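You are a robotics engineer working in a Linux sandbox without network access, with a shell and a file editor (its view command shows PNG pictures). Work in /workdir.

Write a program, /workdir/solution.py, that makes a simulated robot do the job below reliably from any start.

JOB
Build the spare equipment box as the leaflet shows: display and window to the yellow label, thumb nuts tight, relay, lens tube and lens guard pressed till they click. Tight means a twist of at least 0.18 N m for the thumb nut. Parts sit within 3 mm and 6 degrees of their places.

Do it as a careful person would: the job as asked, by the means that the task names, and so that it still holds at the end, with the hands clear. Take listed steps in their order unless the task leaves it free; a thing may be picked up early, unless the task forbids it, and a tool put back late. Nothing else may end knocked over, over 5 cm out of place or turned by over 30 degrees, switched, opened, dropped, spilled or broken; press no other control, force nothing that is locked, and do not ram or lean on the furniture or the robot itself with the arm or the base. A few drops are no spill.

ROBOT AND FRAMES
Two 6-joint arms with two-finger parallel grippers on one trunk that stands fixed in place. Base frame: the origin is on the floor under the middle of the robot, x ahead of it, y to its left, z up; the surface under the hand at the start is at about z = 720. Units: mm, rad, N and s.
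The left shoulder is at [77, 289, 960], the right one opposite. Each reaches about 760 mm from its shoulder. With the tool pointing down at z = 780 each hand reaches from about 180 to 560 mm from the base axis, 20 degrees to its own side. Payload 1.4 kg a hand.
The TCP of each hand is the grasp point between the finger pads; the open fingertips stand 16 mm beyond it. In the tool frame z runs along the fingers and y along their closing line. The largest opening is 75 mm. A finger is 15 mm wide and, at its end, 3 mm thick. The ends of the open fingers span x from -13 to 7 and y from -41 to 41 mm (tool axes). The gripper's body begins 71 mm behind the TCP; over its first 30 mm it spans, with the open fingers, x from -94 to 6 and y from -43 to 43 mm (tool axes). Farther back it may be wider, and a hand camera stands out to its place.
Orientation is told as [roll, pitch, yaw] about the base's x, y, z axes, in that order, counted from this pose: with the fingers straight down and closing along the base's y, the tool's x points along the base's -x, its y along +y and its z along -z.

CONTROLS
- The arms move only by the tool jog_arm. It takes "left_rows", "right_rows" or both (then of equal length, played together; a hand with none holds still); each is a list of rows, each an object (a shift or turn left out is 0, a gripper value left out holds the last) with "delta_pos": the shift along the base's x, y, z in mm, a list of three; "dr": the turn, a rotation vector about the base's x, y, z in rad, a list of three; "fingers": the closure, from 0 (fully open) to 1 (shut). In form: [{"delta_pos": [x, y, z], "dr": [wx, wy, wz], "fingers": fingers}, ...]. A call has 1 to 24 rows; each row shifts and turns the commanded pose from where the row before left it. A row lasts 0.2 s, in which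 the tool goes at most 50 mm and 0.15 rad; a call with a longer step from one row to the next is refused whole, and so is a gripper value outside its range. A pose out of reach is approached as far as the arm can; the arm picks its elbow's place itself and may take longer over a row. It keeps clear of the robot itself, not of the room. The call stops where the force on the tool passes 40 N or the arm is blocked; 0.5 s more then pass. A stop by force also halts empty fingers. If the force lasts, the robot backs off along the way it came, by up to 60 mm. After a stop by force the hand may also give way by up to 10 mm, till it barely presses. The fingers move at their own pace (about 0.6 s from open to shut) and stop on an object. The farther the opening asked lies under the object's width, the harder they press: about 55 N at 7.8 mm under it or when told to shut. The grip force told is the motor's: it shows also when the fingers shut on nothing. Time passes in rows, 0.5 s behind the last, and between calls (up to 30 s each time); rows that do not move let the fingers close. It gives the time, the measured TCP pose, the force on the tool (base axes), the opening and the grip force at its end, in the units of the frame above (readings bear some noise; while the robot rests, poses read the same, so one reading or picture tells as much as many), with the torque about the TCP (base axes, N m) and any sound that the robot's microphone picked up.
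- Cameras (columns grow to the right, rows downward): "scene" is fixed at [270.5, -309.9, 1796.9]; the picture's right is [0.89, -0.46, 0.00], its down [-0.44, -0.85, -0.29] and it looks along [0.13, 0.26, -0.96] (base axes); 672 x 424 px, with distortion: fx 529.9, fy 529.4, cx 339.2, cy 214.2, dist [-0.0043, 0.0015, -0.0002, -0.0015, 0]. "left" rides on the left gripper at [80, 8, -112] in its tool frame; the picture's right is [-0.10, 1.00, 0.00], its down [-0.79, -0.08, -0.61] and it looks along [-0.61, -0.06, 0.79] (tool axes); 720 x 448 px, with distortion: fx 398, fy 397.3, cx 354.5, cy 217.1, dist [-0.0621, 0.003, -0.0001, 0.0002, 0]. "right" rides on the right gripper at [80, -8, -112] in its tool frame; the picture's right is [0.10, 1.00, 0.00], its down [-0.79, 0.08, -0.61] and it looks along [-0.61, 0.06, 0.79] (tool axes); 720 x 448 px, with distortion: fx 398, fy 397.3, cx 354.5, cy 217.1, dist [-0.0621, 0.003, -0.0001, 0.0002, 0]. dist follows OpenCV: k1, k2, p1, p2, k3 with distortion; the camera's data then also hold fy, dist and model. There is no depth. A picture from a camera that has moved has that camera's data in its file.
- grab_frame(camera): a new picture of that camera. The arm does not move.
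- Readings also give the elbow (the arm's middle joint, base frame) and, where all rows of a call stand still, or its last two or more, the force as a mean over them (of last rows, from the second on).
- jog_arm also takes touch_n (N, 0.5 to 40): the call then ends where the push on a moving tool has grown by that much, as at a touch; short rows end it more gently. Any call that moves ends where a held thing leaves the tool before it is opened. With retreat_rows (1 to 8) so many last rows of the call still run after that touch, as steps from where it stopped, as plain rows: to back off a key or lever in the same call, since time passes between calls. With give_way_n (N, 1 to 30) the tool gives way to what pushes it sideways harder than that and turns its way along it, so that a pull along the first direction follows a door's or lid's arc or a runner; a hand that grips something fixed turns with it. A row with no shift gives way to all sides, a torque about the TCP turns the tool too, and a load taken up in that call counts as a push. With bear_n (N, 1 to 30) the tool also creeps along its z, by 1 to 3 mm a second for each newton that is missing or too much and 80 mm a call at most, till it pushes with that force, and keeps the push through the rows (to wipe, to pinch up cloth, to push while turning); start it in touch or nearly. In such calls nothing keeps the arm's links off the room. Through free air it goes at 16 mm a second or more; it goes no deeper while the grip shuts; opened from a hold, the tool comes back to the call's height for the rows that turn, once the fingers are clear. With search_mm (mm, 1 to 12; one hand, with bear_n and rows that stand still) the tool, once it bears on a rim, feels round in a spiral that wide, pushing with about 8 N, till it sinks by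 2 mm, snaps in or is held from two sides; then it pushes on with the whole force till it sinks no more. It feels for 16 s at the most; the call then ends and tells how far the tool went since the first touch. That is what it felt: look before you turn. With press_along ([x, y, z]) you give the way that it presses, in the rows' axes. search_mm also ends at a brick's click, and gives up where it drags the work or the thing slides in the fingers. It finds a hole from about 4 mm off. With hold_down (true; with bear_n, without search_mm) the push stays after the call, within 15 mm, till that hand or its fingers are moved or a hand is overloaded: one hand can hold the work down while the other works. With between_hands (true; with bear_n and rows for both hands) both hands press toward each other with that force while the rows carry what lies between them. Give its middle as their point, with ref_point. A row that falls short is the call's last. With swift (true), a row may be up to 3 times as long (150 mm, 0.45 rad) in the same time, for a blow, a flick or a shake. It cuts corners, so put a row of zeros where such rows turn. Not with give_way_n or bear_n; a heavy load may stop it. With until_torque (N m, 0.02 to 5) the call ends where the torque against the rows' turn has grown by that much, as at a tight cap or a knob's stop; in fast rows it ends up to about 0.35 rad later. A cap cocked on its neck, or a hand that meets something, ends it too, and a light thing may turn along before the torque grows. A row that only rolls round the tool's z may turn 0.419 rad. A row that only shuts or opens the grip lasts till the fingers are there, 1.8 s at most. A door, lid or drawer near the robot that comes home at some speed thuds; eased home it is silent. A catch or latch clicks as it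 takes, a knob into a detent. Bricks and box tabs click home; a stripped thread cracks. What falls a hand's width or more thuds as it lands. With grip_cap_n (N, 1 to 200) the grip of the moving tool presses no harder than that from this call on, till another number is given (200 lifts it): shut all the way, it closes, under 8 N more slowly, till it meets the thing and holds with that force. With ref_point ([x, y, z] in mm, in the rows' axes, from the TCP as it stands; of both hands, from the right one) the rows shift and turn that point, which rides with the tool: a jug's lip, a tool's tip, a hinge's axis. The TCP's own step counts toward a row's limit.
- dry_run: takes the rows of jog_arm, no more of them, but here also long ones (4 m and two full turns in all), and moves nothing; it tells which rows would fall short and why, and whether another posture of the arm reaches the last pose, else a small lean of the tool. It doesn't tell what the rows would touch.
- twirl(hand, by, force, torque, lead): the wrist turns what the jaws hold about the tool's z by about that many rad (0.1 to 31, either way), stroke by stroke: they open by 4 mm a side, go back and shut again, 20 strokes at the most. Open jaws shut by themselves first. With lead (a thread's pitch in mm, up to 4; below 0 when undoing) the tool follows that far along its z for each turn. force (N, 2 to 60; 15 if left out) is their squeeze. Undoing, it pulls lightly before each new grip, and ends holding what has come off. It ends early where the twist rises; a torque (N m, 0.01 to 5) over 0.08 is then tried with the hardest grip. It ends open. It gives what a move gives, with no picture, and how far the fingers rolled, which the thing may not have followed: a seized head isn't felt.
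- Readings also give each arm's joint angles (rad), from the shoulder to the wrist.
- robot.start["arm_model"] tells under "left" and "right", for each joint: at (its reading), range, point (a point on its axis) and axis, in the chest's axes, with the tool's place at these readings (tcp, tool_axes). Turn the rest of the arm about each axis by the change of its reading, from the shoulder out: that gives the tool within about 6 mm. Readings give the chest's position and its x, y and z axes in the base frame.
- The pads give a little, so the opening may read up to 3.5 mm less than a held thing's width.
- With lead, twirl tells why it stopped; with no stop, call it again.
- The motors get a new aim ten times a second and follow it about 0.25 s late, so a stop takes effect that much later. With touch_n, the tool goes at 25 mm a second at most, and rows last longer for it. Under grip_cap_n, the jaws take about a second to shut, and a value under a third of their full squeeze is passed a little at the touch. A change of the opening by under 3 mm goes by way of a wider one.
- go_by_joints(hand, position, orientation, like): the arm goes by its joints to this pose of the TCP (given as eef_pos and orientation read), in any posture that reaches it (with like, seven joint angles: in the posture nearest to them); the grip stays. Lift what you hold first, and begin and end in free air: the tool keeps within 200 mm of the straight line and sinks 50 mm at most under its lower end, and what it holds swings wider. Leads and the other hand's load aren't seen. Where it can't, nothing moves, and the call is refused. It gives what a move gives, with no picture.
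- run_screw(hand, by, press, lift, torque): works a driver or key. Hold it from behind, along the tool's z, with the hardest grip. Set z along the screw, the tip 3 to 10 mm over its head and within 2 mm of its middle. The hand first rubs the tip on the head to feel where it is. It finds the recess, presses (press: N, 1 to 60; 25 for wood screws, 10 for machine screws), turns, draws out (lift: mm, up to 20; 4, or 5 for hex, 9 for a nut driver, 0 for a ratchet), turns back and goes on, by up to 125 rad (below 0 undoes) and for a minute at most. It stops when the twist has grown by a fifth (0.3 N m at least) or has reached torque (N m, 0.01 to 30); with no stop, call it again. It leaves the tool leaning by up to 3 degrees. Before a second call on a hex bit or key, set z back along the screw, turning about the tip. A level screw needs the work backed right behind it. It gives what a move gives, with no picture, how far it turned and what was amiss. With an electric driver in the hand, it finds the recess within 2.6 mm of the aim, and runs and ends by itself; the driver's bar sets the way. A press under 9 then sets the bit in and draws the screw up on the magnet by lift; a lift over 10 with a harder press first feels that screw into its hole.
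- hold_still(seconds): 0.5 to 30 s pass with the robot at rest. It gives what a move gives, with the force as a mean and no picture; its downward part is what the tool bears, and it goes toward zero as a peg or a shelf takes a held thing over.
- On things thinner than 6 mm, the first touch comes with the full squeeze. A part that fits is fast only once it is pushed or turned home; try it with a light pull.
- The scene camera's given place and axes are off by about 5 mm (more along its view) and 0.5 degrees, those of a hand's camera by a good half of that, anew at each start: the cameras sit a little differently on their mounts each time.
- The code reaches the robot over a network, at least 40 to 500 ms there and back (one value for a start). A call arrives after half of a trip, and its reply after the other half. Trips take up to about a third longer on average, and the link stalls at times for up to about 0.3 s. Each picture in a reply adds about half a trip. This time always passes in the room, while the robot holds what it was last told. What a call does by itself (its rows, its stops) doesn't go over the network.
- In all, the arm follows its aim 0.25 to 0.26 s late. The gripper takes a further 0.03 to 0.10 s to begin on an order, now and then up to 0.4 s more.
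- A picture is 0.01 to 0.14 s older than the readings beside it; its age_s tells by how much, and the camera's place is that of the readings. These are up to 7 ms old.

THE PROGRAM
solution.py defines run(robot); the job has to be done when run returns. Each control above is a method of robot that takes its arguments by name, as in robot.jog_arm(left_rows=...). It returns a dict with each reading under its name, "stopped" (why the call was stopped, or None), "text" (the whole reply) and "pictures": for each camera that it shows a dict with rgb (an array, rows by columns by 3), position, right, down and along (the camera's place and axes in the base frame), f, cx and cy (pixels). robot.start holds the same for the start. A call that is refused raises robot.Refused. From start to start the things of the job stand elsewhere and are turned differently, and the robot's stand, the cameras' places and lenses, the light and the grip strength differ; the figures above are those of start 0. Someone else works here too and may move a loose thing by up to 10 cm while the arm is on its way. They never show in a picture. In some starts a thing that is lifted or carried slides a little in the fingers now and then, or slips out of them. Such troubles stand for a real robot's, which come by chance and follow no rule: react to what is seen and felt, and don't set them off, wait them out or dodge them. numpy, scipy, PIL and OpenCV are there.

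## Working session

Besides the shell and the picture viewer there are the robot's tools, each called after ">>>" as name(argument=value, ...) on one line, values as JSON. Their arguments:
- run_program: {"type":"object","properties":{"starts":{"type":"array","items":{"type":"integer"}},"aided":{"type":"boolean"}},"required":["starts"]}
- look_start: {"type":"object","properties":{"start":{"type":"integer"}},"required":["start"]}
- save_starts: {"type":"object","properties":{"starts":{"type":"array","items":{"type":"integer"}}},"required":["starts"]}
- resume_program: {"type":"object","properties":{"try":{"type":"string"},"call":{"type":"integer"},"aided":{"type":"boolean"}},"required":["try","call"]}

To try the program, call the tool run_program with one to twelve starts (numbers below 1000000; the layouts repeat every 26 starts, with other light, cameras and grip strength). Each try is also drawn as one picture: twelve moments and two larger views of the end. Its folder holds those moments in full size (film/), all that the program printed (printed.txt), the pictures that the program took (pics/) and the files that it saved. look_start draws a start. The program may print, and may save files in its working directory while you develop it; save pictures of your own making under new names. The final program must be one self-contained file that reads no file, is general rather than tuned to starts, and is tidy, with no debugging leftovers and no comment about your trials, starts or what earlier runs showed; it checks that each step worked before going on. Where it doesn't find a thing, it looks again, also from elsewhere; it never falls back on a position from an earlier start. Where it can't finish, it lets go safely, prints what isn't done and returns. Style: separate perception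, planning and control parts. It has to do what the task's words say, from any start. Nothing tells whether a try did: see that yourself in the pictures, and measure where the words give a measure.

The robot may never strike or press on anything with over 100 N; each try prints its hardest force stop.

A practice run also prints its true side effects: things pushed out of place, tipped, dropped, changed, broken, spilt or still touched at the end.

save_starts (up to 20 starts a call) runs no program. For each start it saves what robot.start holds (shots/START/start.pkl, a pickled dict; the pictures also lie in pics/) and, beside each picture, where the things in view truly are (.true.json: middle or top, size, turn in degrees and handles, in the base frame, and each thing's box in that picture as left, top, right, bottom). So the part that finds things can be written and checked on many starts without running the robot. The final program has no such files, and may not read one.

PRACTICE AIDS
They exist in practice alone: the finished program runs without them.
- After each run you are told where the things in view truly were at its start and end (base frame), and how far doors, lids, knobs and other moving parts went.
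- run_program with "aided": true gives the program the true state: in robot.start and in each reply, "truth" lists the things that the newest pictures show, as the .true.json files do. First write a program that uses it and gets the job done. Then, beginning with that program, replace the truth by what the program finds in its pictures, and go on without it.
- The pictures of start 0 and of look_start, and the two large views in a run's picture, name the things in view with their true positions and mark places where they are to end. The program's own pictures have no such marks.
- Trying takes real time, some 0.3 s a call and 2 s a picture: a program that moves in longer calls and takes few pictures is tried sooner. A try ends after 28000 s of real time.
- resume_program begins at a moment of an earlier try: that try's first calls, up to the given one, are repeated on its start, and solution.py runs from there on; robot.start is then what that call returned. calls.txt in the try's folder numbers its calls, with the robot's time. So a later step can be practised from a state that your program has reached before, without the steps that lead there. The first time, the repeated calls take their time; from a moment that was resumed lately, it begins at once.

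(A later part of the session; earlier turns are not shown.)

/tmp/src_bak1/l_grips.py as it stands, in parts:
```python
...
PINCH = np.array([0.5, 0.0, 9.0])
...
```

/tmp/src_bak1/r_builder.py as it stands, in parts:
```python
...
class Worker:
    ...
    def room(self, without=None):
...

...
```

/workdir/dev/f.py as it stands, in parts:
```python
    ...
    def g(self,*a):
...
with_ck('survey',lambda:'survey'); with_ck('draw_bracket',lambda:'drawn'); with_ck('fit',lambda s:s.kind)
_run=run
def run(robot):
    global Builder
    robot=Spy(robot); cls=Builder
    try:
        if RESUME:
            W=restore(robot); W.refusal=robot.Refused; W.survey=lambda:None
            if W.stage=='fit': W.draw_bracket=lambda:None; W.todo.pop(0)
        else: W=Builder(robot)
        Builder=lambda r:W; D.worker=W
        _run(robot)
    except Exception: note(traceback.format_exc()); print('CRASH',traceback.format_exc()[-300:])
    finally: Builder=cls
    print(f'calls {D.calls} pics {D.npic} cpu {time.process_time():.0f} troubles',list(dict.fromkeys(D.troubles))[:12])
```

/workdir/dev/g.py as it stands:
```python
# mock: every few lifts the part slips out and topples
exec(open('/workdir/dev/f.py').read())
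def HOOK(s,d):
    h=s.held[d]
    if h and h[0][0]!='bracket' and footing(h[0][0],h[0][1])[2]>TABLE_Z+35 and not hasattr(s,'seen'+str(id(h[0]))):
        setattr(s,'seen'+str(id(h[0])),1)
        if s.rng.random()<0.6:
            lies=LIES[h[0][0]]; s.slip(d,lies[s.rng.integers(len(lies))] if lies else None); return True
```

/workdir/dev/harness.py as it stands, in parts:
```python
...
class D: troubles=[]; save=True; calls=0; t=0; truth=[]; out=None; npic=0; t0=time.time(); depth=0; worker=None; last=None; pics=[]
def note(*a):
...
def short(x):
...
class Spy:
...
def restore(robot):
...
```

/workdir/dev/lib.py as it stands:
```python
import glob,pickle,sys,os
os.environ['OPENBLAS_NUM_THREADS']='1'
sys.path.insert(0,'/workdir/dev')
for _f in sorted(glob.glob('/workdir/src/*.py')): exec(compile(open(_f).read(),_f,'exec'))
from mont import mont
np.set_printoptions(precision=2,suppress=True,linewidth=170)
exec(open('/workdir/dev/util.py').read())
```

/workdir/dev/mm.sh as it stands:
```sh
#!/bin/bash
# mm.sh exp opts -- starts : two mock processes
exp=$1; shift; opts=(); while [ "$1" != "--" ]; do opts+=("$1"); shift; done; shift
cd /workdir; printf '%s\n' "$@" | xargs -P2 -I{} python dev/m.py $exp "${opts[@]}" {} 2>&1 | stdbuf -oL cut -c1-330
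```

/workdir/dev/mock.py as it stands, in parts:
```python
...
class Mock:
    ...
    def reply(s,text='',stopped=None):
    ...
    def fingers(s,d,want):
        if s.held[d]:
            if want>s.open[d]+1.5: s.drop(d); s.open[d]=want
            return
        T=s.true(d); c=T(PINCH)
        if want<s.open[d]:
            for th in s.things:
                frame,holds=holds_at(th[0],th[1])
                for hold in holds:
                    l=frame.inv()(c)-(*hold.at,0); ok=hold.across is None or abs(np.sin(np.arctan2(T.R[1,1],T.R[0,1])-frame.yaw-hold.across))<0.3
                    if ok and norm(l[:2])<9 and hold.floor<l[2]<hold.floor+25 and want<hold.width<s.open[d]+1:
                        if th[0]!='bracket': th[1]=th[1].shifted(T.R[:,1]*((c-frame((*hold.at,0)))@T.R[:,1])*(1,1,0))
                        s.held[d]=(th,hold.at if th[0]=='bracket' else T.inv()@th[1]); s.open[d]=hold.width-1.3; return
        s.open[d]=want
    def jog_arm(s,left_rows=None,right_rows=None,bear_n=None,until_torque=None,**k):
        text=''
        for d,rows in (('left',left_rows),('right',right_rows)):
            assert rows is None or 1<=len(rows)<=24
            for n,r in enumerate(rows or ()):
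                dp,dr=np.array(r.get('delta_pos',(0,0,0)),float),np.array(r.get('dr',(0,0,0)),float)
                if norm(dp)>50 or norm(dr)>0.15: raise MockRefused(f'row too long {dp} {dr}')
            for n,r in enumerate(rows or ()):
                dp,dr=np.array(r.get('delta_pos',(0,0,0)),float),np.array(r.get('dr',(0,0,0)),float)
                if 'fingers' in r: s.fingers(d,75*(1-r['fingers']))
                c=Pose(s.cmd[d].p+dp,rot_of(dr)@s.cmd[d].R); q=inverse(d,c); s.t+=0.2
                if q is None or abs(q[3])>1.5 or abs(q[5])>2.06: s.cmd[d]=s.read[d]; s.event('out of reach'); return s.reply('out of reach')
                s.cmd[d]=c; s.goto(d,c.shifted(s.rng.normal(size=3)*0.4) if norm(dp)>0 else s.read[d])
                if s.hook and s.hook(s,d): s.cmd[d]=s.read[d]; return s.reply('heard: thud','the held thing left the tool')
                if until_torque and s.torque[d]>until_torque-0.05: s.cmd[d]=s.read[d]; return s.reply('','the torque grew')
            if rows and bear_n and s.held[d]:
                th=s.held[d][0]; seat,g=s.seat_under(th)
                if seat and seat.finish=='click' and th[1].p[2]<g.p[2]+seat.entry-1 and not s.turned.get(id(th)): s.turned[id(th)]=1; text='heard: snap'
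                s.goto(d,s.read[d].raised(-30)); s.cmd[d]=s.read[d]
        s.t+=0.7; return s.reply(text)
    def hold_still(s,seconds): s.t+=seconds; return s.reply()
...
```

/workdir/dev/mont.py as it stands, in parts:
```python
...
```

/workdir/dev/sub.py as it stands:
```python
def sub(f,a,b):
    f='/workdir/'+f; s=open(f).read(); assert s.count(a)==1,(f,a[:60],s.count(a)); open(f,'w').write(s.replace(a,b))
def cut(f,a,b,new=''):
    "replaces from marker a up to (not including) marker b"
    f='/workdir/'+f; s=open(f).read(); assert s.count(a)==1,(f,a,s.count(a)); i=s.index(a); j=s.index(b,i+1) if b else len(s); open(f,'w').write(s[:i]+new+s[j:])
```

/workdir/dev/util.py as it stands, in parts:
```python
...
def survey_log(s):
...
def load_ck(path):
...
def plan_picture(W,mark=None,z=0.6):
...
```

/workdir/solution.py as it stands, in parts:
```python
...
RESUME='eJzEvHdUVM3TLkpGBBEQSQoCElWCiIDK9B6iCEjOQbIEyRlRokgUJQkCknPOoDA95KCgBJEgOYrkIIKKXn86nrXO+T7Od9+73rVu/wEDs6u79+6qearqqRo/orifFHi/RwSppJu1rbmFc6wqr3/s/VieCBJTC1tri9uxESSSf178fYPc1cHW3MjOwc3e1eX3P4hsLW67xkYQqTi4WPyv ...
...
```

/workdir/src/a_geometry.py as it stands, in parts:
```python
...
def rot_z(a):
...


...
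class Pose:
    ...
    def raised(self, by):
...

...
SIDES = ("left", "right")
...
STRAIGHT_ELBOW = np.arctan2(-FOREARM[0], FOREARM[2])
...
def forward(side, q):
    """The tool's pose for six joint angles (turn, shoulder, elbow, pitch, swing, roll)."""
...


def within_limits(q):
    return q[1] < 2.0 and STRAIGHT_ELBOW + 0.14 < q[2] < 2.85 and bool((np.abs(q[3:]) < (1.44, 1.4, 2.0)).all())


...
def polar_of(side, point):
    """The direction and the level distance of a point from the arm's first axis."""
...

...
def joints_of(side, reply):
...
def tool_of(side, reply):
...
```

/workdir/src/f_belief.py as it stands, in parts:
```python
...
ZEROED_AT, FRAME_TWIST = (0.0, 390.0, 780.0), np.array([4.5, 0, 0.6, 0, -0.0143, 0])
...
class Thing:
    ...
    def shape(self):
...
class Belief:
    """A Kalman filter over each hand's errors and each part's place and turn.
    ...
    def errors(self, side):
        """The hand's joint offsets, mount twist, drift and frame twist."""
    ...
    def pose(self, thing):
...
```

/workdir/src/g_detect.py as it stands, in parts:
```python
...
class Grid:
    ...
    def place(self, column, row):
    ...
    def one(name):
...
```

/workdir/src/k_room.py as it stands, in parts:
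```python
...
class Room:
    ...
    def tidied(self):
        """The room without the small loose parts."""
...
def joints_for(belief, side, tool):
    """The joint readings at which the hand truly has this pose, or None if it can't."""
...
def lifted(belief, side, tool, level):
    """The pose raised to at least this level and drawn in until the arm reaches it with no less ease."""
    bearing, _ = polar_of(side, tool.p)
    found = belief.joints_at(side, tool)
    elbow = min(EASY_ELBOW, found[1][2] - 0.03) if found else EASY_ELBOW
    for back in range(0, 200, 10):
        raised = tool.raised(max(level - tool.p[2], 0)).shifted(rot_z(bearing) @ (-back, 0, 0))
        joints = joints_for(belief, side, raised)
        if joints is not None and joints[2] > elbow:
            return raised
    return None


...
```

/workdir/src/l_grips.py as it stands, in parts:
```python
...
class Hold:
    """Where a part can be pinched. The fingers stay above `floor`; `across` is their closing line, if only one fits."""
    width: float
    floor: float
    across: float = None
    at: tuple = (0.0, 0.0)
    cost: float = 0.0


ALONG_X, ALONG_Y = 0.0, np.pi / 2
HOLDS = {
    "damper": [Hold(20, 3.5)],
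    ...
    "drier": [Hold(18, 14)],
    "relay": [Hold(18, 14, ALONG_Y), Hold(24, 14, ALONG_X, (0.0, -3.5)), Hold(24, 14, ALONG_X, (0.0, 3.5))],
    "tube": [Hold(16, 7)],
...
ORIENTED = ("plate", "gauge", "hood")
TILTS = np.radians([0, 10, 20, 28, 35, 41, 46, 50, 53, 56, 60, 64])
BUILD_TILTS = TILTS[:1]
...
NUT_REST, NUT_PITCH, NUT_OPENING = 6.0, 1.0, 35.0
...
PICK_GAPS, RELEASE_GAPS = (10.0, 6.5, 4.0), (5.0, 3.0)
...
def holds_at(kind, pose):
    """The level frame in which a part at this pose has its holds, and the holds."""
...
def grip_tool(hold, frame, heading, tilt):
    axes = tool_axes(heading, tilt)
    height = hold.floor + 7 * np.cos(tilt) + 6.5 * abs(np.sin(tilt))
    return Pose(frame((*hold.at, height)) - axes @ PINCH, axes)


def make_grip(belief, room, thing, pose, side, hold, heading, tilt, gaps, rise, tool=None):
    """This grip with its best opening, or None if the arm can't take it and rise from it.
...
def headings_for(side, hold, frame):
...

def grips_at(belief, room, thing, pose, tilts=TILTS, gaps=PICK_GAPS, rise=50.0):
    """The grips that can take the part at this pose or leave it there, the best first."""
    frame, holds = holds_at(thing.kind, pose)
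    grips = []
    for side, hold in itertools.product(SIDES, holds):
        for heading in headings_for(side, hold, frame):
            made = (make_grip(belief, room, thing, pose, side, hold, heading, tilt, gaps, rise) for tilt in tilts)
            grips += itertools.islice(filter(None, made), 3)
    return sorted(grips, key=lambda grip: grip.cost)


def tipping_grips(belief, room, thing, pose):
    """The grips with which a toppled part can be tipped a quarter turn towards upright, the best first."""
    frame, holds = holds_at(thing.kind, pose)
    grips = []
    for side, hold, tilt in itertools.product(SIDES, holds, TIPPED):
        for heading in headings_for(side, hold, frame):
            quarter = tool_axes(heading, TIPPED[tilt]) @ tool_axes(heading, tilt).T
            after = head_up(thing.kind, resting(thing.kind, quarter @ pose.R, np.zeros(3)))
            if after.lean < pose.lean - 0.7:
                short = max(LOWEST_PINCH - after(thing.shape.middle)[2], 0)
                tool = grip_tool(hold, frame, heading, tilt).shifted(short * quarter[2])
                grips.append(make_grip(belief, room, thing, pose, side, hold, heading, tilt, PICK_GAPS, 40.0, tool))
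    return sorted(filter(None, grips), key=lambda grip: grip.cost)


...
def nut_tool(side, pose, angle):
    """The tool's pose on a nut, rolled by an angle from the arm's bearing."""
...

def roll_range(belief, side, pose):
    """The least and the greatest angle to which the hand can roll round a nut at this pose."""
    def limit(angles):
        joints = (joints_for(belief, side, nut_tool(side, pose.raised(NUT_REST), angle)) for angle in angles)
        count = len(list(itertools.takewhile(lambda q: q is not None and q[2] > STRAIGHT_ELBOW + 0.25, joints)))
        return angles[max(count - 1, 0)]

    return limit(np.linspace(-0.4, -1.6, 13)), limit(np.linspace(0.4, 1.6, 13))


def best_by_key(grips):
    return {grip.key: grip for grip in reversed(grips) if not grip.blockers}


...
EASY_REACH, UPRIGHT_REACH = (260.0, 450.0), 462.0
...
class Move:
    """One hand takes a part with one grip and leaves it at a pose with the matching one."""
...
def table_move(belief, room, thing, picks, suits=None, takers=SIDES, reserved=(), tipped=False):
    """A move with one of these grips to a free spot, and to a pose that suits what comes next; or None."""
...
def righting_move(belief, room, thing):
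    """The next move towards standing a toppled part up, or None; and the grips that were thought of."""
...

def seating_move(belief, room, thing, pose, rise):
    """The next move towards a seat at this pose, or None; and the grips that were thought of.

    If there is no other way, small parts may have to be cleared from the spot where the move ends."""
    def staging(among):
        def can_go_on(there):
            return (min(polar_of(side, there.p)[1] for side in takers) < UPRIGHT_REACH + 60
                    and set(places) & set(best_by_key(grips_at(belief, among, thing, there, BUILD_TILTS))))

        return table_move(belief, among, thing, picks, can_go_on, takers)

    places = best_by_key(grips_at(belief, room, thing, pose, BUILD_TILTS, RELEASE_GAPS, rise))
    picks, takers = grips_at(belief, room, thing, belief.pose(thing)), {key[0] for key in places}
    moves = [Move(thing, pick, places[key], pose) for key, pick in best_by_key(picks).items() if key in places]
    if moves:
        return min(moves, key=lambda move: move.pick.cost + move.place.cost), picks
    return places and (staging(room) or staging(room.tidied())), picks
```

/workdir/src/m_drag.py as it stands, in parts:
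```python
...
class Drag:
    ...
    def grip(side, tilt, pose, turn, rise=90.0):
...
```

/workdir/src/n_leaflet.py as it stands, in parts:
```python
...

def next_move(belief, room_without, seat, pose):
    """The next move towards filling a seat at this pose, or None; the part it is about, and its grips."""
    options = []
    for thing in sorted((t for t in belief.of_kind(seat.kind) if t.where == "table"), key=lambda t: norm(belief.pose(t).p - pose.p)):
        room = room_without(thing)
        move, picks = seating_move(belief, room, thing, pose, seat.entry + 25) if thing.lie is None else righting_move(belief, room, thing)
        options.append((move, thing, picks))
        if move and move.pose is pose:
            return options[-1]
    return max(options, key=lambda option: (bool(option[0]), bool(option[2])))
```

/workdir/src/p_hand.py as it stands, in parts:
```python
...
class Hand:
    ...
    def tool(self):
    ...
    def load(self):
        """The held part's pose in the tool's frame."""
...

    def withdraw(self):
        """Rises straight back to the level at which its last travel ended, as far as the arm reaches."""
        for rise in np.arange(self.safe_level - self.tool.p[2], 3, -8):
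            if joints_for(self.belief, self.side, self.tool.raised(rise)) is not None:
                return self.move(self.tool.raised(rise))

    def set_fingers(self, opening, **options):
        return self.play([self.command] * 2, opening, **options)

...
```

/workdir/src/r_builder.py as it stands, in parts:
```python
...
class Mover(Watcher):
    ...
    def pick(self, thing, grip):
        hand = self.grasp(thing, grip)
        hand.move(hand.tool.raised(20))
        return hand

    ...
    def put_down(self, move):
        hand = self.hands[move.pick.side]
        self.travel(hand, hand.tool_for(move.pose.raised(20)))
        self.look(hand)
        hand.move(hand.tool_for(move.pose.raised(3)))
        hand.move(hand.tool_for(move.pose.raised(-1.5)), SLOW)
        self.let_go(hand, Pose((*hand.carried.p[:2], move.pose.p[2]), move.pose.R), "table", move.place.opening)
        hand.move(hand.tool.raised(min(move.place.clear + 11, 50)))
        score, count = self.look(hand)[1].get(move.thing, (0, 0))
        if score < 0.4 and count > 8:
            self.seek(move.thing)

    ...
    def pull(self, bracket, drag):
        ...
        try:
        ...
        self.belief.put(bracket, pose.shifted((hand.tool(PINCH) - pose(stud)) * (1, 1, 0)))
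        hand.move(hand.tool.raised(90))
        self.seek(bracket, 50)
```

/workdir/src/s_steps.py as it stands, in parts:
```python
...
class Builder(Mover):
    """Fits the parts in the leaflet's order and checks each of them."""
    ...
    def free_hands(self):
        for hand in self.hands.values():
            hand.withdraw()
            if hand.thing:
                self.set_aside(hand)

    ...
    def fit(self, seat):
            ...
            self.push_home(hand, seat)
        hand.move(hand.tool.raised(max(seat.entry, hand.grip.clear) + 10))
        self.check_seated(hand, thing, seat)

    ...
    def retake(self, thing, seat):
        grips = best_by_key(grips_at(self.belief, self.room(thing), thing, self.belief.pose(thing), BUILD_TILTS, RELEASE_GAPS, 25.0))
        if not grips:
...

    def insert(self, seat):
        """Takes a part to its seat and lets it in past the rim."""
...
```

```bash
cd /workdir; cat > /tmp/t.py <<'EOF'
exec(open('/workdir/dev/lib.py').read())
for s in (27,28,31,33,35,39,45,51):
    st,L,T=survey_log(s); B=Belief(); B.mean[:48]=pickle.load(open(f'dev/cache/true{s}.pkl','rb'))[1][:48]
    for side in SIDES:
        d=np.array([tool_of(side,l['o']).p-forward(side,joints_of(side,l['o'])).p for l in L[1:] if l['cam']==side])
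        print(s,side,'read-FK',d.mean(0).round(1),d.std(0).round(1),'frame',(FRAME_TWIST+B.errors(side)[3])[:3].round(1),'off',np.degrees(B.errors(side)[0]).round(1))
print(st['arm_model']['right'])
EOF
python /tmp/t.py | cut -c1-1800
```

```text
27 left read-FK [-0.   0.1 -0.1] [0.2 0.3 0.4] frame [3.  2.6 0.6] off [ 0.5 -0.2  0.2 -0.7  1.7  1. ]
27 right read-FK [-0.  -0.  -0.1] [0.2 0.2 0.2] frame [ 0.2 -2.8  4. ] off [-0.3  0.4 -0.1 -1.1 -1.   2.9]
28 left read-FK [ 0.  0. -0.] [0.3 0.3 0.3] frame [-12.7  -6.4   4.7] off [-0.8  0.   0.2 -4.8 -3.8  1.5]
28 right read-FK [-0.  -0.2 -0. ] [0.2 0.2 0.4] frame [22.3  0.5 -5.3] off [ 0.4 -0.3  0.2  4.4  1.1  1.1]
31 left read-FK [0.1 0.  0. ] [0.2 0.3 0.2] frame [ 5.6 -0.8  1.7] off [-0.   0.2  0.1 -0.  -0.2 -0.8]
31 right read-FK [ 0.1 -0.1  0.1] [0.2 0.2 0.2] frame [14.2 -0.  -0.4] off [-0.2 -0.   0.1  2.  -0.6 -0.4]
33 left read-FK [-0.  0. -0.] [0.2 0.2 0.2] frame [2.7 0.5 1.1] off [-0.1  0.  -0.1 -0.2 -0.2 -2.3]
33 right read-FK [-0.1 -0.   0. ] [0.2 0.3 0.3] frame [13.8 -4.5  4.2] off [-0.1  0.7  0.   1.5 -0.6  4.1]
35 left read-FK [-0.  -0.1  0. ] [0.2 0.2 0.2] frame [-10.    1.1   1.3] off [-0.1 -0.3  0.  -3.3 -0.3 -1.8]
35 right read-FK [ 0.1 -0.  -0.1] [0.3 0.2 0.3] frame [12.2  1.6 -2.4] off [ 0.1 -0.3  0.1  2.   0.9 -0.5]
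39 left read-FK [-0.1  0.   0.1] [0.2 0.3 0.2] frame [13.2  1.5 -3.8] off [ 0.3 -0.4  0.1  2.5  1.3  2.4]
39 right read-FK [ 0.1 -0.  -0. ] [0.2 0.3 0.3] frame [-2.2  0.1  3. ] off [-0.   0.1 -0.2 -1.5 -0.3 -1.9]
45 left read-FK [-0. -0. -0.] [0.2 0.4 0.2] frame [5.6 1.6 0.7] off [ 0.5  0.1 -0.   0.3  1.9  0.1]
45 right read-FK [ 0.1 -0.  -0. ] [0.2 0.3 0.2] frame [ 9.6  1.9 -0. ] off [-0.4 -0.1  0.2  0.9 -1.1 -4.2]
51 left read-FK [-0.  -0.1 -0.1] [0.2 0.2 0.3] frame [-5.8  0.5 -1.9] off [ 0.1 -0.7  0.1 -2.2  0.2  1.5]
51 right read-FK [-0.   0.1  0. ] [0.2 0.3 0.2] frame [ 5.6 -0.3 -1. ] off [-0.2 -0.2  0.1  0.3 -0.4  0.1]
{'at': [0.58608, 0.35622, 0.0, 1.52664, 1.25454, 1.57394, 0.58416], 'range': [[-2.58309, 3.01942], [-1.53589, 2.05949], [0.0, 0.0], [0.03491, 3.05433], [-1.53589, 1.53589], [0.03491, 3.10669], [-2.05949, 2.05949]], 'point': [[60.0, -300.0, -40.9], [76.6, -288.9, 0.0], [76.6, -288.9, 0.0], [153.4, -238.0, 247.4], [363.0, -98.8, 229.3], [396.1, -76.8, 155.5], [363.4, -98.7, 120.0]], 'axis': [[0.0, 0.0, 1.0], [-0.5531, 0.8331, 0.0], [0.0, 0.0, 0.0], [-0.5531, 0.8331, 0.0], [-0.5531, 0.8331, 0.0], [-0.8331, -0.5531, -0.0043], [0.0053, -0.0003, -1.0]], 'slides': [False, False, False, False, False, False, False], 'tcp': [320.1, -98.8, -11.2], 'tool_axes': [[-1.0, -0.002, -0.0053], [-0.002, 1.0, -0.0003], [0.0053, -0.0003, -1.0]]}
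```

```bash
cd /workdir; cat /tmp/o1 | tail -n +17; pkill -f mm.sh; pkill xargs; pkill -f dev/m.py; cat > /tmp/ed.py <<'EOF'
import sys; sys.path.insert(0,'/workdir/dev')
from sub import *
sub('src/l_grips.py','''    """Where a part can be pinched. The fingers stay above `floor`; `across` is their closing line, if only one fits."""''','''    """Where a part can be pinched. The fingers stay above `floor` and go `ahead` of the point `at`.

    `across` is their closing line, if only one fits."""''')
sub('src/l_grips.py',"    cost: float = 0.0\n\n\nALONG_X","    cost: float = 0.0\n    ahead: float = 0.0\n\n\nALONG_X")
sub('src/l_grips.py',"Hold(24, 14, ALONG_X, (0.0, -3.5)), Hold(24, 14, ALONG_X, (0.0, 3.5))]","Hold(24, 14, ALONG_X, ahead=3.5)]")
sub('src/l_grips.py',"frame((*hold.at, height)) - axes @ PINCH","frame((*hold.at, height)) + rot_z(heading)[:, 0] * hold.ahead - axes @ PINCH")
sub('src/l_grips.py',"41, 46, 50, 53, 56, 60, 64])","41, 46, *range(50, 69, 2)])")
cut('src/l_grips.py','def grips_at(','def tipping_grips','''def grips_at(belief, room, thing, pose, tilts=TILTS, gaps=PICK_GAPS, rise=50.0):
    """The grips that can take the part at this pose or leave it there, the best first.

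    A small part at the end of the arm's reach is pinched high up with the very fingertips."""
    def grips_with(holds):
        for side, hold in itertools.product(SIDES, holds):
            for heading in headings_for(side, hold, frame):
                made = (make_grip(belief, room, thing, pose, side, hold, heading, tilt, gaps, rise) for tilt in tilts)
                yield from itertools.islice(filter(None, made), 3)

    frame, holds = holds_at(thing.kind, pose)
    grips = list(grips_with(holds))
    if not grips and thing.shape.radius < 60 and len(tilts) > 1:
        top = pose(thing.shape.hulls[0])[:, 2].max() - frame.p[2]
        grips = grips_with([replace(hold, floor=max(hold.floor, top - 9), ahead=-5.0) for hold in holds])
    return sorted(grips, key=lambda grip: grip.cost)


''')
sub('src/a_geometry.py',"< q[2] < 2.85","< q[2] < 2.55")
sub('src/k_room.py','''    """The pose raised to at least this level and drawn in until the arm reaches it with no less ease."""''','''    """The pose raised to at least this level, and drawn in or out until the arm reaches it with no less ease."""''')
sub('src/k_room.py',"    for back in range(0, 200, 10):","    for back in sorted(range(-100, 200, 10), key=abs):")
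# seats
cut('src/l_grips.py','def seating_move(',None,'''def seating_move(belief, room, thing, pose, places):
    """The next move towards one of these grips on a seat at this pose, or None; and the grips that were thought of.

    If there is no other way, small parts may have to be cleared from the spot where the move ends."""
    def staging(among):
        def can_go_on(there):
            return (min(polar_of(side, there.p)[1] for side in takers) < UPRIGHT_REACH + 60
                    and set(places) & set(best_by_key(grips_at(belief, among, thing, there, BUILD_TILTS))))

        return table_move(belief, among, thing, picks, can_go_on, takers)

    picks, takers = grips_at(belief, room, thing, belief.pose(thing)), {grip.side for grip in places.values()}
    moves = [Move(thing, pick, places[key], pose) for key, pick in best_by_key(picks).items() if key in places]
    if moves:
        return min(moves, key=lambda move: move.pick.cost + move.place.cost), picks
    return places and (staging(room) or staging(room.tidied())), picks


''')
cut('src/l_grips.py','def roll_range(','def best_by_key','''def can_roll(belief, side, pose, angle):
    joints = joints_for(belief, side, nut_tool(side, pose.raised(NUT_REST), angle))
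    return joints is not None and joints[2] > STRAIGHT_ELBOW + 0.2


def roll_range(belief, side, pose):
    """The least and the greatest angle to which the hand can roll round a nut at this pose."""
    def limit(angles):
        return max(itertools.takewhile(lambda angle: can_roll(belief, side, pose, angle), angles), key=abs, default=angles[0])

    return limit(np.linspace(-0.4, -1.6, 13)), limit(np.linspace(0.4, 1.6, 13))


''')
sub('src/n_leaflet.py','def next_move(','''def seat_grips(belief, room, thing, seat, pose, rise):
    """By their keys, the grips with which a part can be held at this pose on its seat and made fast there."""
    grips = grips_at(belief, room, thing, pose, BUILD_TILTS, RELEASE_GAPS, rise)
    sides = [side for side in SIDES if seat.finish != "screw" or can_roll(belief, side, pose, 0.0)]
    return best_by_key([grip for grip in grips if grip.side in sides])


def next_move(''')
sub('src/n_leaflet.py',"        move, picks = seating_move(belief, room, thing, pose, seat.entry + 25) if thing.lie is None else righting_move(belief, room, thing)\n",
"""        if thing.lie is None:
            move, picks = seating_move(belief, room, thing, pose, seat_grips(belief, room, thing, seat, pose, seat.entry + 25))
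        else:
            move, picks = righting_move(belief, room, thing)
""")
sub('src/s_steps.py',"best_by_key(grips_at(self.belief, self.room(thing), thing, self.belief.pose(thing), BUILD_TILTS, RELEASE_GAPS, 25.0))","seat_grips(self.belief, self.room(thing), thing, seat, self.belief.pose(thing), 25.0)")
sub('src/s_steps.py',"        hand.move(hand.tool.raised(max(seat.entry, hand.grip.clear) + 10))\n","        hand.rise(max(seat.entry, hand.grip.clear) + 10)\n")
sub('src/s_steps.py',"            hand.withdraw()\n","            hand.rise(hand.safe_level - hand.tool.p[2])\n")
cut('src/p_hand.py','    def withdraw(self):','    def set_fingers','''    def rise(self, height):
        """Goes straight up by this height, or as far as the arm reaches."""
        for by in np.arange(height, 3, -6):
            if joints_for(self.belief, self.side, self.tool.raised(by)) is not None:
                return self.move(self.tool.raised(by))

''')
sub('src/r_builder.py',"hand.move(hand.tool.raised(min(move.place.clear + 11, 50)))","hand.rise(move.place.clear + 11)")
sub('src/r_builder.py',"hand.move(hand.tool.raised(90))","hand.rise(90)")
sub('src/r_builder.py',"hand.move(hand.tool.raised(20))","hand.rise(20)")
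sub('dev/mock.py',"and hold.floor<l[2]<hold.floor+25","and hold.floor<l[2]<hold.floor+28")
sub('dev/mock.py',"        s.t+=0.7; return s.reply(text)","        s.t+=0.7; return s.reply(text)")
EOF
python /tmp/ed.py; nohup dev/mm.sh dev/f.py -b -1 -- 26 33 36 37 38 39 40 41 42 43 44 $(seq 46 51) > /tmp/o1 2>&1 &
sleep 560; cat /tmp/o1
```

```text
41 built 20 t 1580 cpu 91 []  calls 695 pics 301 cpu 92 troubles []
42 built 20 t 1430 cpu 74 []  calls 614 pics 259 cpu 74 troubles []
44 built 20 t 1598 cpu 85 []  calls 684 pics 287 cpu 86 troubles []
43 built 20 t 1527 cpu 107 []  calls 695 pics 311 cpu 108 troubles []
26 built 20 t 1504 cpu 100 []  calls 655 pics 283 cpu 100 troubles []
33 built 20 t 1545 cpu 104 []  calls 674 pics 289 cpu 104 troubles []
36 built 20 t 1568 cpu 113 []  calls 668 pics 281 cpu 114 troubles []
37 built 20 t 1593 cpu 115 []  calls 681 pics 289 cpu 116 troubles []
38 built 20 t 1543 cpu 107 []  calls 645 pics 269 cpu 108 troubles []
39 built 20 t 1536 cpu 110 []  calls 673 pics 293 cpu 111 troubles []
40 built 20 t 1633 cpu 123 []  calls 698 pics 299 cpu 125 troubles []
41 built 20 t 1580 cpu 128 []  calls 696 pics 301 cpu 129 troubles []
```

```bash
cd /workdir
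sleep 330; cat /tmp/o1 | tail -n +13; (timeout 240 python dev/m.py dev/g.py -b 54 > /tmp/o2 2>&1); cat /tmp/o2 | cut -c1-1500
```

```text
47 built 20 t 1577 cpu 109 []  calls 677 pics 293 cpu 111 troubles []
48 built 20 t 1483 cpu 106 []  calls 643 pics 275 cpu 107 troubles []
49 built 20 t 1490 cpu 98 []  calls 635 pics 269 cpu 99 troubles []
50 built 20 t 1487 cpu 100 []  calls 650 pics 281 cpu 101 troubles []
54 built 20 t 1917 cpu 138 [(96, 'SLIP sleeve True'), (246, 'SLIP damper True'), (359, 'SLIP plate False'), (540, 'SLIP drier True'), (634, 'SLIP tube True'), (689, 'SLIP sleeve True'), (698, 'SLIP sleeve True'), (959, 'SLIP hood False')]  calls 841 pics 379 cpu 139 troubles ['52:the sleeve slipped from the fingers', '118:the damper slipped from the fingers', '166:the plate slipped from the fingers', '242:the drier slipped from the fingers', '286:the tube slipped from the fingers', '315:the sleeve slipped from the fingers', '321:the sleeve slipped from the fingers', '450:the hood slipped from the fingers', '537:the nut slipped from the fingers', '816:the guard slipped from the fingers']
```

```bash
cd /workdir; cat /tmp/o1 | tail -n +9 | grep -v "built 20.*\[\].*troubles \[\]"; (timeout 570 python dev/m.py dev/g.py -b 55 56 57 > /tmp/o2 2>&1 &) ; timeout 570 python dev/m.py dev/g.py -s -p 54 | cut -c1-1500; cat /tmp/o2 | cut -c1-1200
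```

```text
54 built 0 t 99 cpu 78 [] CRASH self.survey) calls 62 pics 30 cpu 79 troubles []
55 built 0 t 105 cpu 24 [(97, 'SLIP drier True')] Stopped: the drier is out of reach.  calls 55 pics 28 cpu 25 troubles ['53:the drier slipped from the fingers', '53:the drier is out of reach']
```

```bash
cd /workdir; cat /tmp/o2 | cut -c1-900; grep -v "~" /tmp/mock/54/log.txt | tail -22 | cut -c1-200; grep -v "~" /tmp/mock/55/log.txt | tail -12 | cut -c1-250;  ps aux | grep m.py | head -3
```

```text
55 built 0 t 105 cpu 24 [(97, 'SLIP drier True')] Stopped: the drier is out of reach.  calls 55 pics 28 cpu 25 troubles ['53:the drier slipped from the fingers', '53:the drier is out of reach']
[62 99s] Traceback (most recent call last):
  File "/workdir/src/s_steps.py", line 32, in persist
    return step(*arguments)
  File "<string>", line 6, in g
  File "harness", line 93, in checkpoint
  File "harness", line 89, in dumps
_pickle.PicklingError: Can't pickle <class '__main__.Builder'>: it's not the same object as __main__.Builder

During handling of the above exception, another exception occurred:

Traceback (most recent call last):
  File "<string>", line 20, in run
  File "/workdir/src/s_steps.py", line 212, in run
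    builder.build()
  File "/workdir/src/s_steps.py", line 18, in build
    self.persist(self.survey)
  File "/workdir/src/s_steps.py", line 33, in persist
    except (Trouble, self.refusal) as trouble:
TypeError: catching classes that do not inherit from BaseException is not allowed

[53 97s]   TROUBLE the drier is out of reach
[53 97s] draw_bracket
[53 97s]  clear_away drier#9 [..]
[53 97s]   TROUBLE the drier is out of reach
[53 97s] draw_bracket
[53 97s]  clear_away drier#9 [..]
[53 97s]   TROUBLE the drier is out of reach
[53 97s] draw_bracket
[53 97s]  clear_away drier#9 [..]
[53 97s]   TROUBLE the drier is out of reach
[53 97s] park left
[55 105s] park right
agent     7621  0.0  0.0   7696  3188 ?        S    23:31   0:00 timeout 570 python dev/m.py dev/g.py -b 55 56 57
agent     7651  0.0  0.0   4320  2696 ?        S    23:33   0:00 grep m.py
```

```bash
cd /workdir; python - <<'EOF'
import sys; sys.path.insert(0,'/workdir/dev')
from sub import *
cut('dev/f.py','_run=run',None,'''def run(robot):
    robot=Spy(robot)
    try:
        if RESUME:
            W=restore(robot); W.refusal=robot.Refused; Builder.survey=lambda s:None
            if W.stage=='fit': Builder.draw_bracket=lambda s:None; W.todo.pop(0)
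        else: W=Builder(robot)
        D.worker=W; work(W)
    except Exception: note(traceback.format_exc()); print('CRASH',traceback.format_exc()[-300:])
    print(f'calls {D.calls} pics {D.npic} cpu {time.process_time():.0f} troubles',list(dict.fromkeys(D.troubles))[:12])
''')
sub('src/s_steps.py','''def run(robot):
    builder = Builder(robot)
    try:''','''def work(builder):
    try:''')
open('/workdir/src/s_steps.py','a').write('''def run(robot):
    work(Builder(robot))
''')
EOF
tail -22 src/s_steps.py; cat > /tmp/t.py <<'EOF'
exec(open('/workdir/dev/lib.py').read()); RESUME=None
exec(open('/workdir/dev/harness.py').read())
W=load_ck('/tmp/mock/55/end.z'); B=W.belief; t=W.one('drier'); room=W.room(t); print(short(B.pose(t)),[polar_of(s,B.pose(t).p) for s in SIDES],holds_at('drier',B.pose(t))[0].yaw,holds_at('drier',B.pose(t))[1])
print([short(g) for g in grips_at(B,room,t,B.pose(t))])
cv2.imwrite('/tmp/a.png',plan_picture(W,'drier'))
EOF
python /tmp/t.py
```

```text
        pose, twists = self.belief.pose(nut), [0.0]
        for angle in roll_angle(hand.side, hand.tool, pose) - 0.06 * np.arange(1, 14):
            twists.append(hand.play([hand.reading_for(nut_tool(hand.side, pose, angle))] * 3)[hand.side + "_moment"][2])
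            if min(twists[-2:]) > NUT_AIM:
                break
        hand.play([hand.reading_for(nut_tool(hand.side, pose, angle + 0.12))])
        return max(map(min, twists, twists[1:])) > NUT_TIGHT


def work(builder):
    try:
        builder.build()
    except Trouble as trouble:
        print(f"Stopped: {trouble}. Not fitted: {', '.join(seat.kind for seat in builder.todo)}.")
    try:
        builder.persist(builder.stand_clear, tries=3)
    except Trouble as trouble:
        print(f"The hands could not be taken clear: {trouble}.")


def run(robot):
    work(Builder(robot))
P([539.7  38.9 728.8] y14 LEAN90) [(-0.4984529571868881, 546.159890589548), (0.615057407198139, 587.3407869110016)] 0.24109922475302645 [Hold(width=np.float64(17.600000000000037), floor=2.0, across=1.5707963267948966, at=(0.0, 0.0), cost=0.0, ahead=0.0)]
["G(left w17.600000000000037 t28 h14 o38 c12.0 at[552.  42. 739.] ['bracket#0'])", "G(right w17.600000000000037 t35 h14 o38 c12.1 at[551.  42. 739.] ['bracket#0'])", "G(left w17.600000000000037 t35 h14 o38 c12.4 at[551.  42. 739.] ['bracket#0'])", "G(right w17.600000000000037 t41 h14 o38 c12.4 at[550.  41. 739.] ['bracket#0'])", "G(right w17.600000000000037 t28 h14 o38 c12.8 at[552.  42. 739.] ['bracket#0'])", "G(left w17.600000000000037 t20 h14 o38 c13.3 at[553.  42. 739.] ['bracket#0'])"]
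```

```bash
cd /workdir; pkill -f dev/m.py; ls; wc -l src/*.py
```

```text
dev
pics
runs
shots
solution.py
src
start0
view
   187 src/a_geometry.py
   148 src/b_shapes.py
    76 src/c_parts.py
    66 src/d_view.py
   199 src/e_fit.py
   243 src/f_belief.py
   243 src/g_detect.py
   162 src/h_survey.py
   193 src/k_room.py
   283 src/l_grips.py
   107 src/m_drag.py
    79 src/n_leaflet.py
   161 src/p_hand.py
   148 src/q_watcher.py
   122 src/r_builder.py
   221 src/s_steps.py
  2638 total
```

```bash
cd /workdir; cat src/r_builder.py
```

```text
# ======================================================================================
# Control: taking and leaving parts
# ======================================================================================

class Mover(Watcher):
    """Takes parts and puts them elsewhere on the table."""

    def reach_for(self, thing, grip):
        """Brings the open fingers round a part, looking on the way."""
        hand, planned = self.hands[grip.side], self.belief.pose(thing)
        self.travel(hand, lifted(self.belief, hand.side, grip.tool, grip.tool.p[2] + grip.clear + 30) or grip.tool.raised(grip.clear), grip.opening)
        for height in (grip.clear, 0):
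            score, count = self.look(hand)[1].get(thing, (0, 0))
            if score < 0.3 and count > 8:
                thing.misses = DOUBTED
                raise Trouble(f"the {thing.kind} is not where it was")
            hand.move(followed(grip, planned, self.belief.pose(thing)).raised(height))
        return hand

    def grasp(self, thing, grip):
        """Shuts the fingers on a part and learns how it sits in them."""
        hand = self.reach_for(thing, grip)
        self.look(hand)
        hand.set_fingers(0)
        if abs(hand.opening - grip.hold.width + 1) > 4:
            hand.set_fingers(grip.opening)
            thing.misses = DOUBTED
            raise Trouble(f"the fingers missed the {thing.kind}")
        self.belief.loosen([thing], 1.5, 1.5)
        picture, _ = self.look(hand)
        hand.thing, hand.seen_load, hand.held_width = thing, picture.pose.inv() @ self.belief.pose(thing), hand.opening
        hand.grip, hand.clicks, thing.where = grip, 0, "held"
        return hand

    def pick(self, thing, grip):
        hand = self.grasp(thing, grip)
        hand.rise(20)
        return hand

    def let_go(self, hand, pose, where, opening):
        """Opens the fingers; the part is then taken to be at this pose."""
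        thing, hand.thing = hand.thing, None
        self.belief.put(thing, pose, where, *((0.7, 0.5) if where == "built" else (2.0, 1.5)))
        hand.set_fingers(opening)

    def put_down(self, move):
        hand = self.hands[move.pick.side]
        self.travel(hand, hand.tool_for(move.pose.raised(20)))
        self.look(hand)
        hand.move(hand.tool_for(move.pose.raised(3)))
        hand.move(hand.tool_for(move.pose.raised(-1.5)), SLOW)
        self.let_go(hand, Pose((*hand.carried.p[:2], move.pose.p[2]), move.pose.R), "table", move.place.opening)
        hand.rise(move.place.clear + 11)
        score, count = self.look(hand)[1].get(move.thing, (0, 0))
        if score < 0.4 and count > 8:
            self.seek(move.thing)

    def carry(self, move):
        """Takes a part to another spot on the table; or, if parts are in the way there, one of those."""
        for other in in_the_way(self.room(move.thing), move):
            return self.clear_away(other, [move.pose(move.thing.shape.corners * 1.3)], [move.thing])
        self.pick(move.thing, move.pick)
        self.put_down(move)

    def set_aside(self, hand):
        """Puts what a hand holds down on a free spot, the way it was taken up."""
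        move = return_move(self.belief, self.room(), hand.thing, hand.grip, hand.load)
        if move is None:
            raise Trouble(f"there is no free spot for the {hand.thing.kind}")
        self.put_down(move)

    def make_way(self, thing, picks, reserved=(), busy=()):
        """Clears away a part that keeps the fingers from this one."""
        for grip in picks:
            if grip.blockers and all(other.where == "table" and other.kind != "bracket" and other not in busy for other in grip.blockers):
                return self.clear_away(min(grip.blockers, key=lambda other: other.shape.radius), reserved, (*busy, thing))
        raise Trouble(f"the {thing.kind} is out of reach")

    def clear_away(self, thing, reserved=(), busy=()):
        room = self.room(thing)
        picks = grips_at(self.belief, room, thing, self.belief.pose(thing))
        move = table_move(self.belief, room, thing, picks, reserved=reserved)
        if move:
            self.carry(move)
        else:
            self.make_way(thing, picks, reserved, busy)

    def draw_bracket(self):
        """Pulls the bracket by a stud to where the hands reach it well, once the way is clear."""
        bracket = self.one("bracket")
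        for _ in range(12):
            self.find_strays()
            drag = plan_drag(self.belief, self.room(bracket), bracket)
            if drag is None:
                return
            for thing in sorted(drag.blockers, key=lambda other: self.belief.pose(other).p[0]):
                self.clear_away(thing, drag.swept())
            if not drag.blockers:
                self.pull(bracket, drag)

    def pull(self, bracket, drag):
        hand = self.reach_for(bracket, drag.grips[0])
        bracket.misses = DOUBTED
        hand.set_fingers(0, grip_cap_n=18)
        try:
            readings = [hand.command]
            for grip in drag.grips[1:]:
                goal = hand.reading_for(grip.tool)
                readings += [between(readings[-1], goal, share) for share in (0.5, 1)]
            if not hand.play(eased(hand.side, readings))["stopped"]:
                behind = np.clip((readings[-1].p - hand.read.p) * (1, 1, 0), -25, 25)
                hand.play([hand.command.shifted(behind * share) for share in (0.25, 0.5, 0.75, 1)])
            hand.move(hand.tool, SLOW)
        finally:
            hand.set_fingers(drag.grips[-1].opening, grip_cap_n=200)
        stud = np.array([*drag.grips[0].hold.at, 0])
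        pose = min(drag.poses, key=lambda pose: norm(pose(stud) - hand.tool(PINCH)))
        self.belief.put(bracket, pose.shifted((hand.tool(PINCH) - pose(stud)) * (1, 1, 0)))
        hand.rise(90)
        self.seek(bracket, 50)
```

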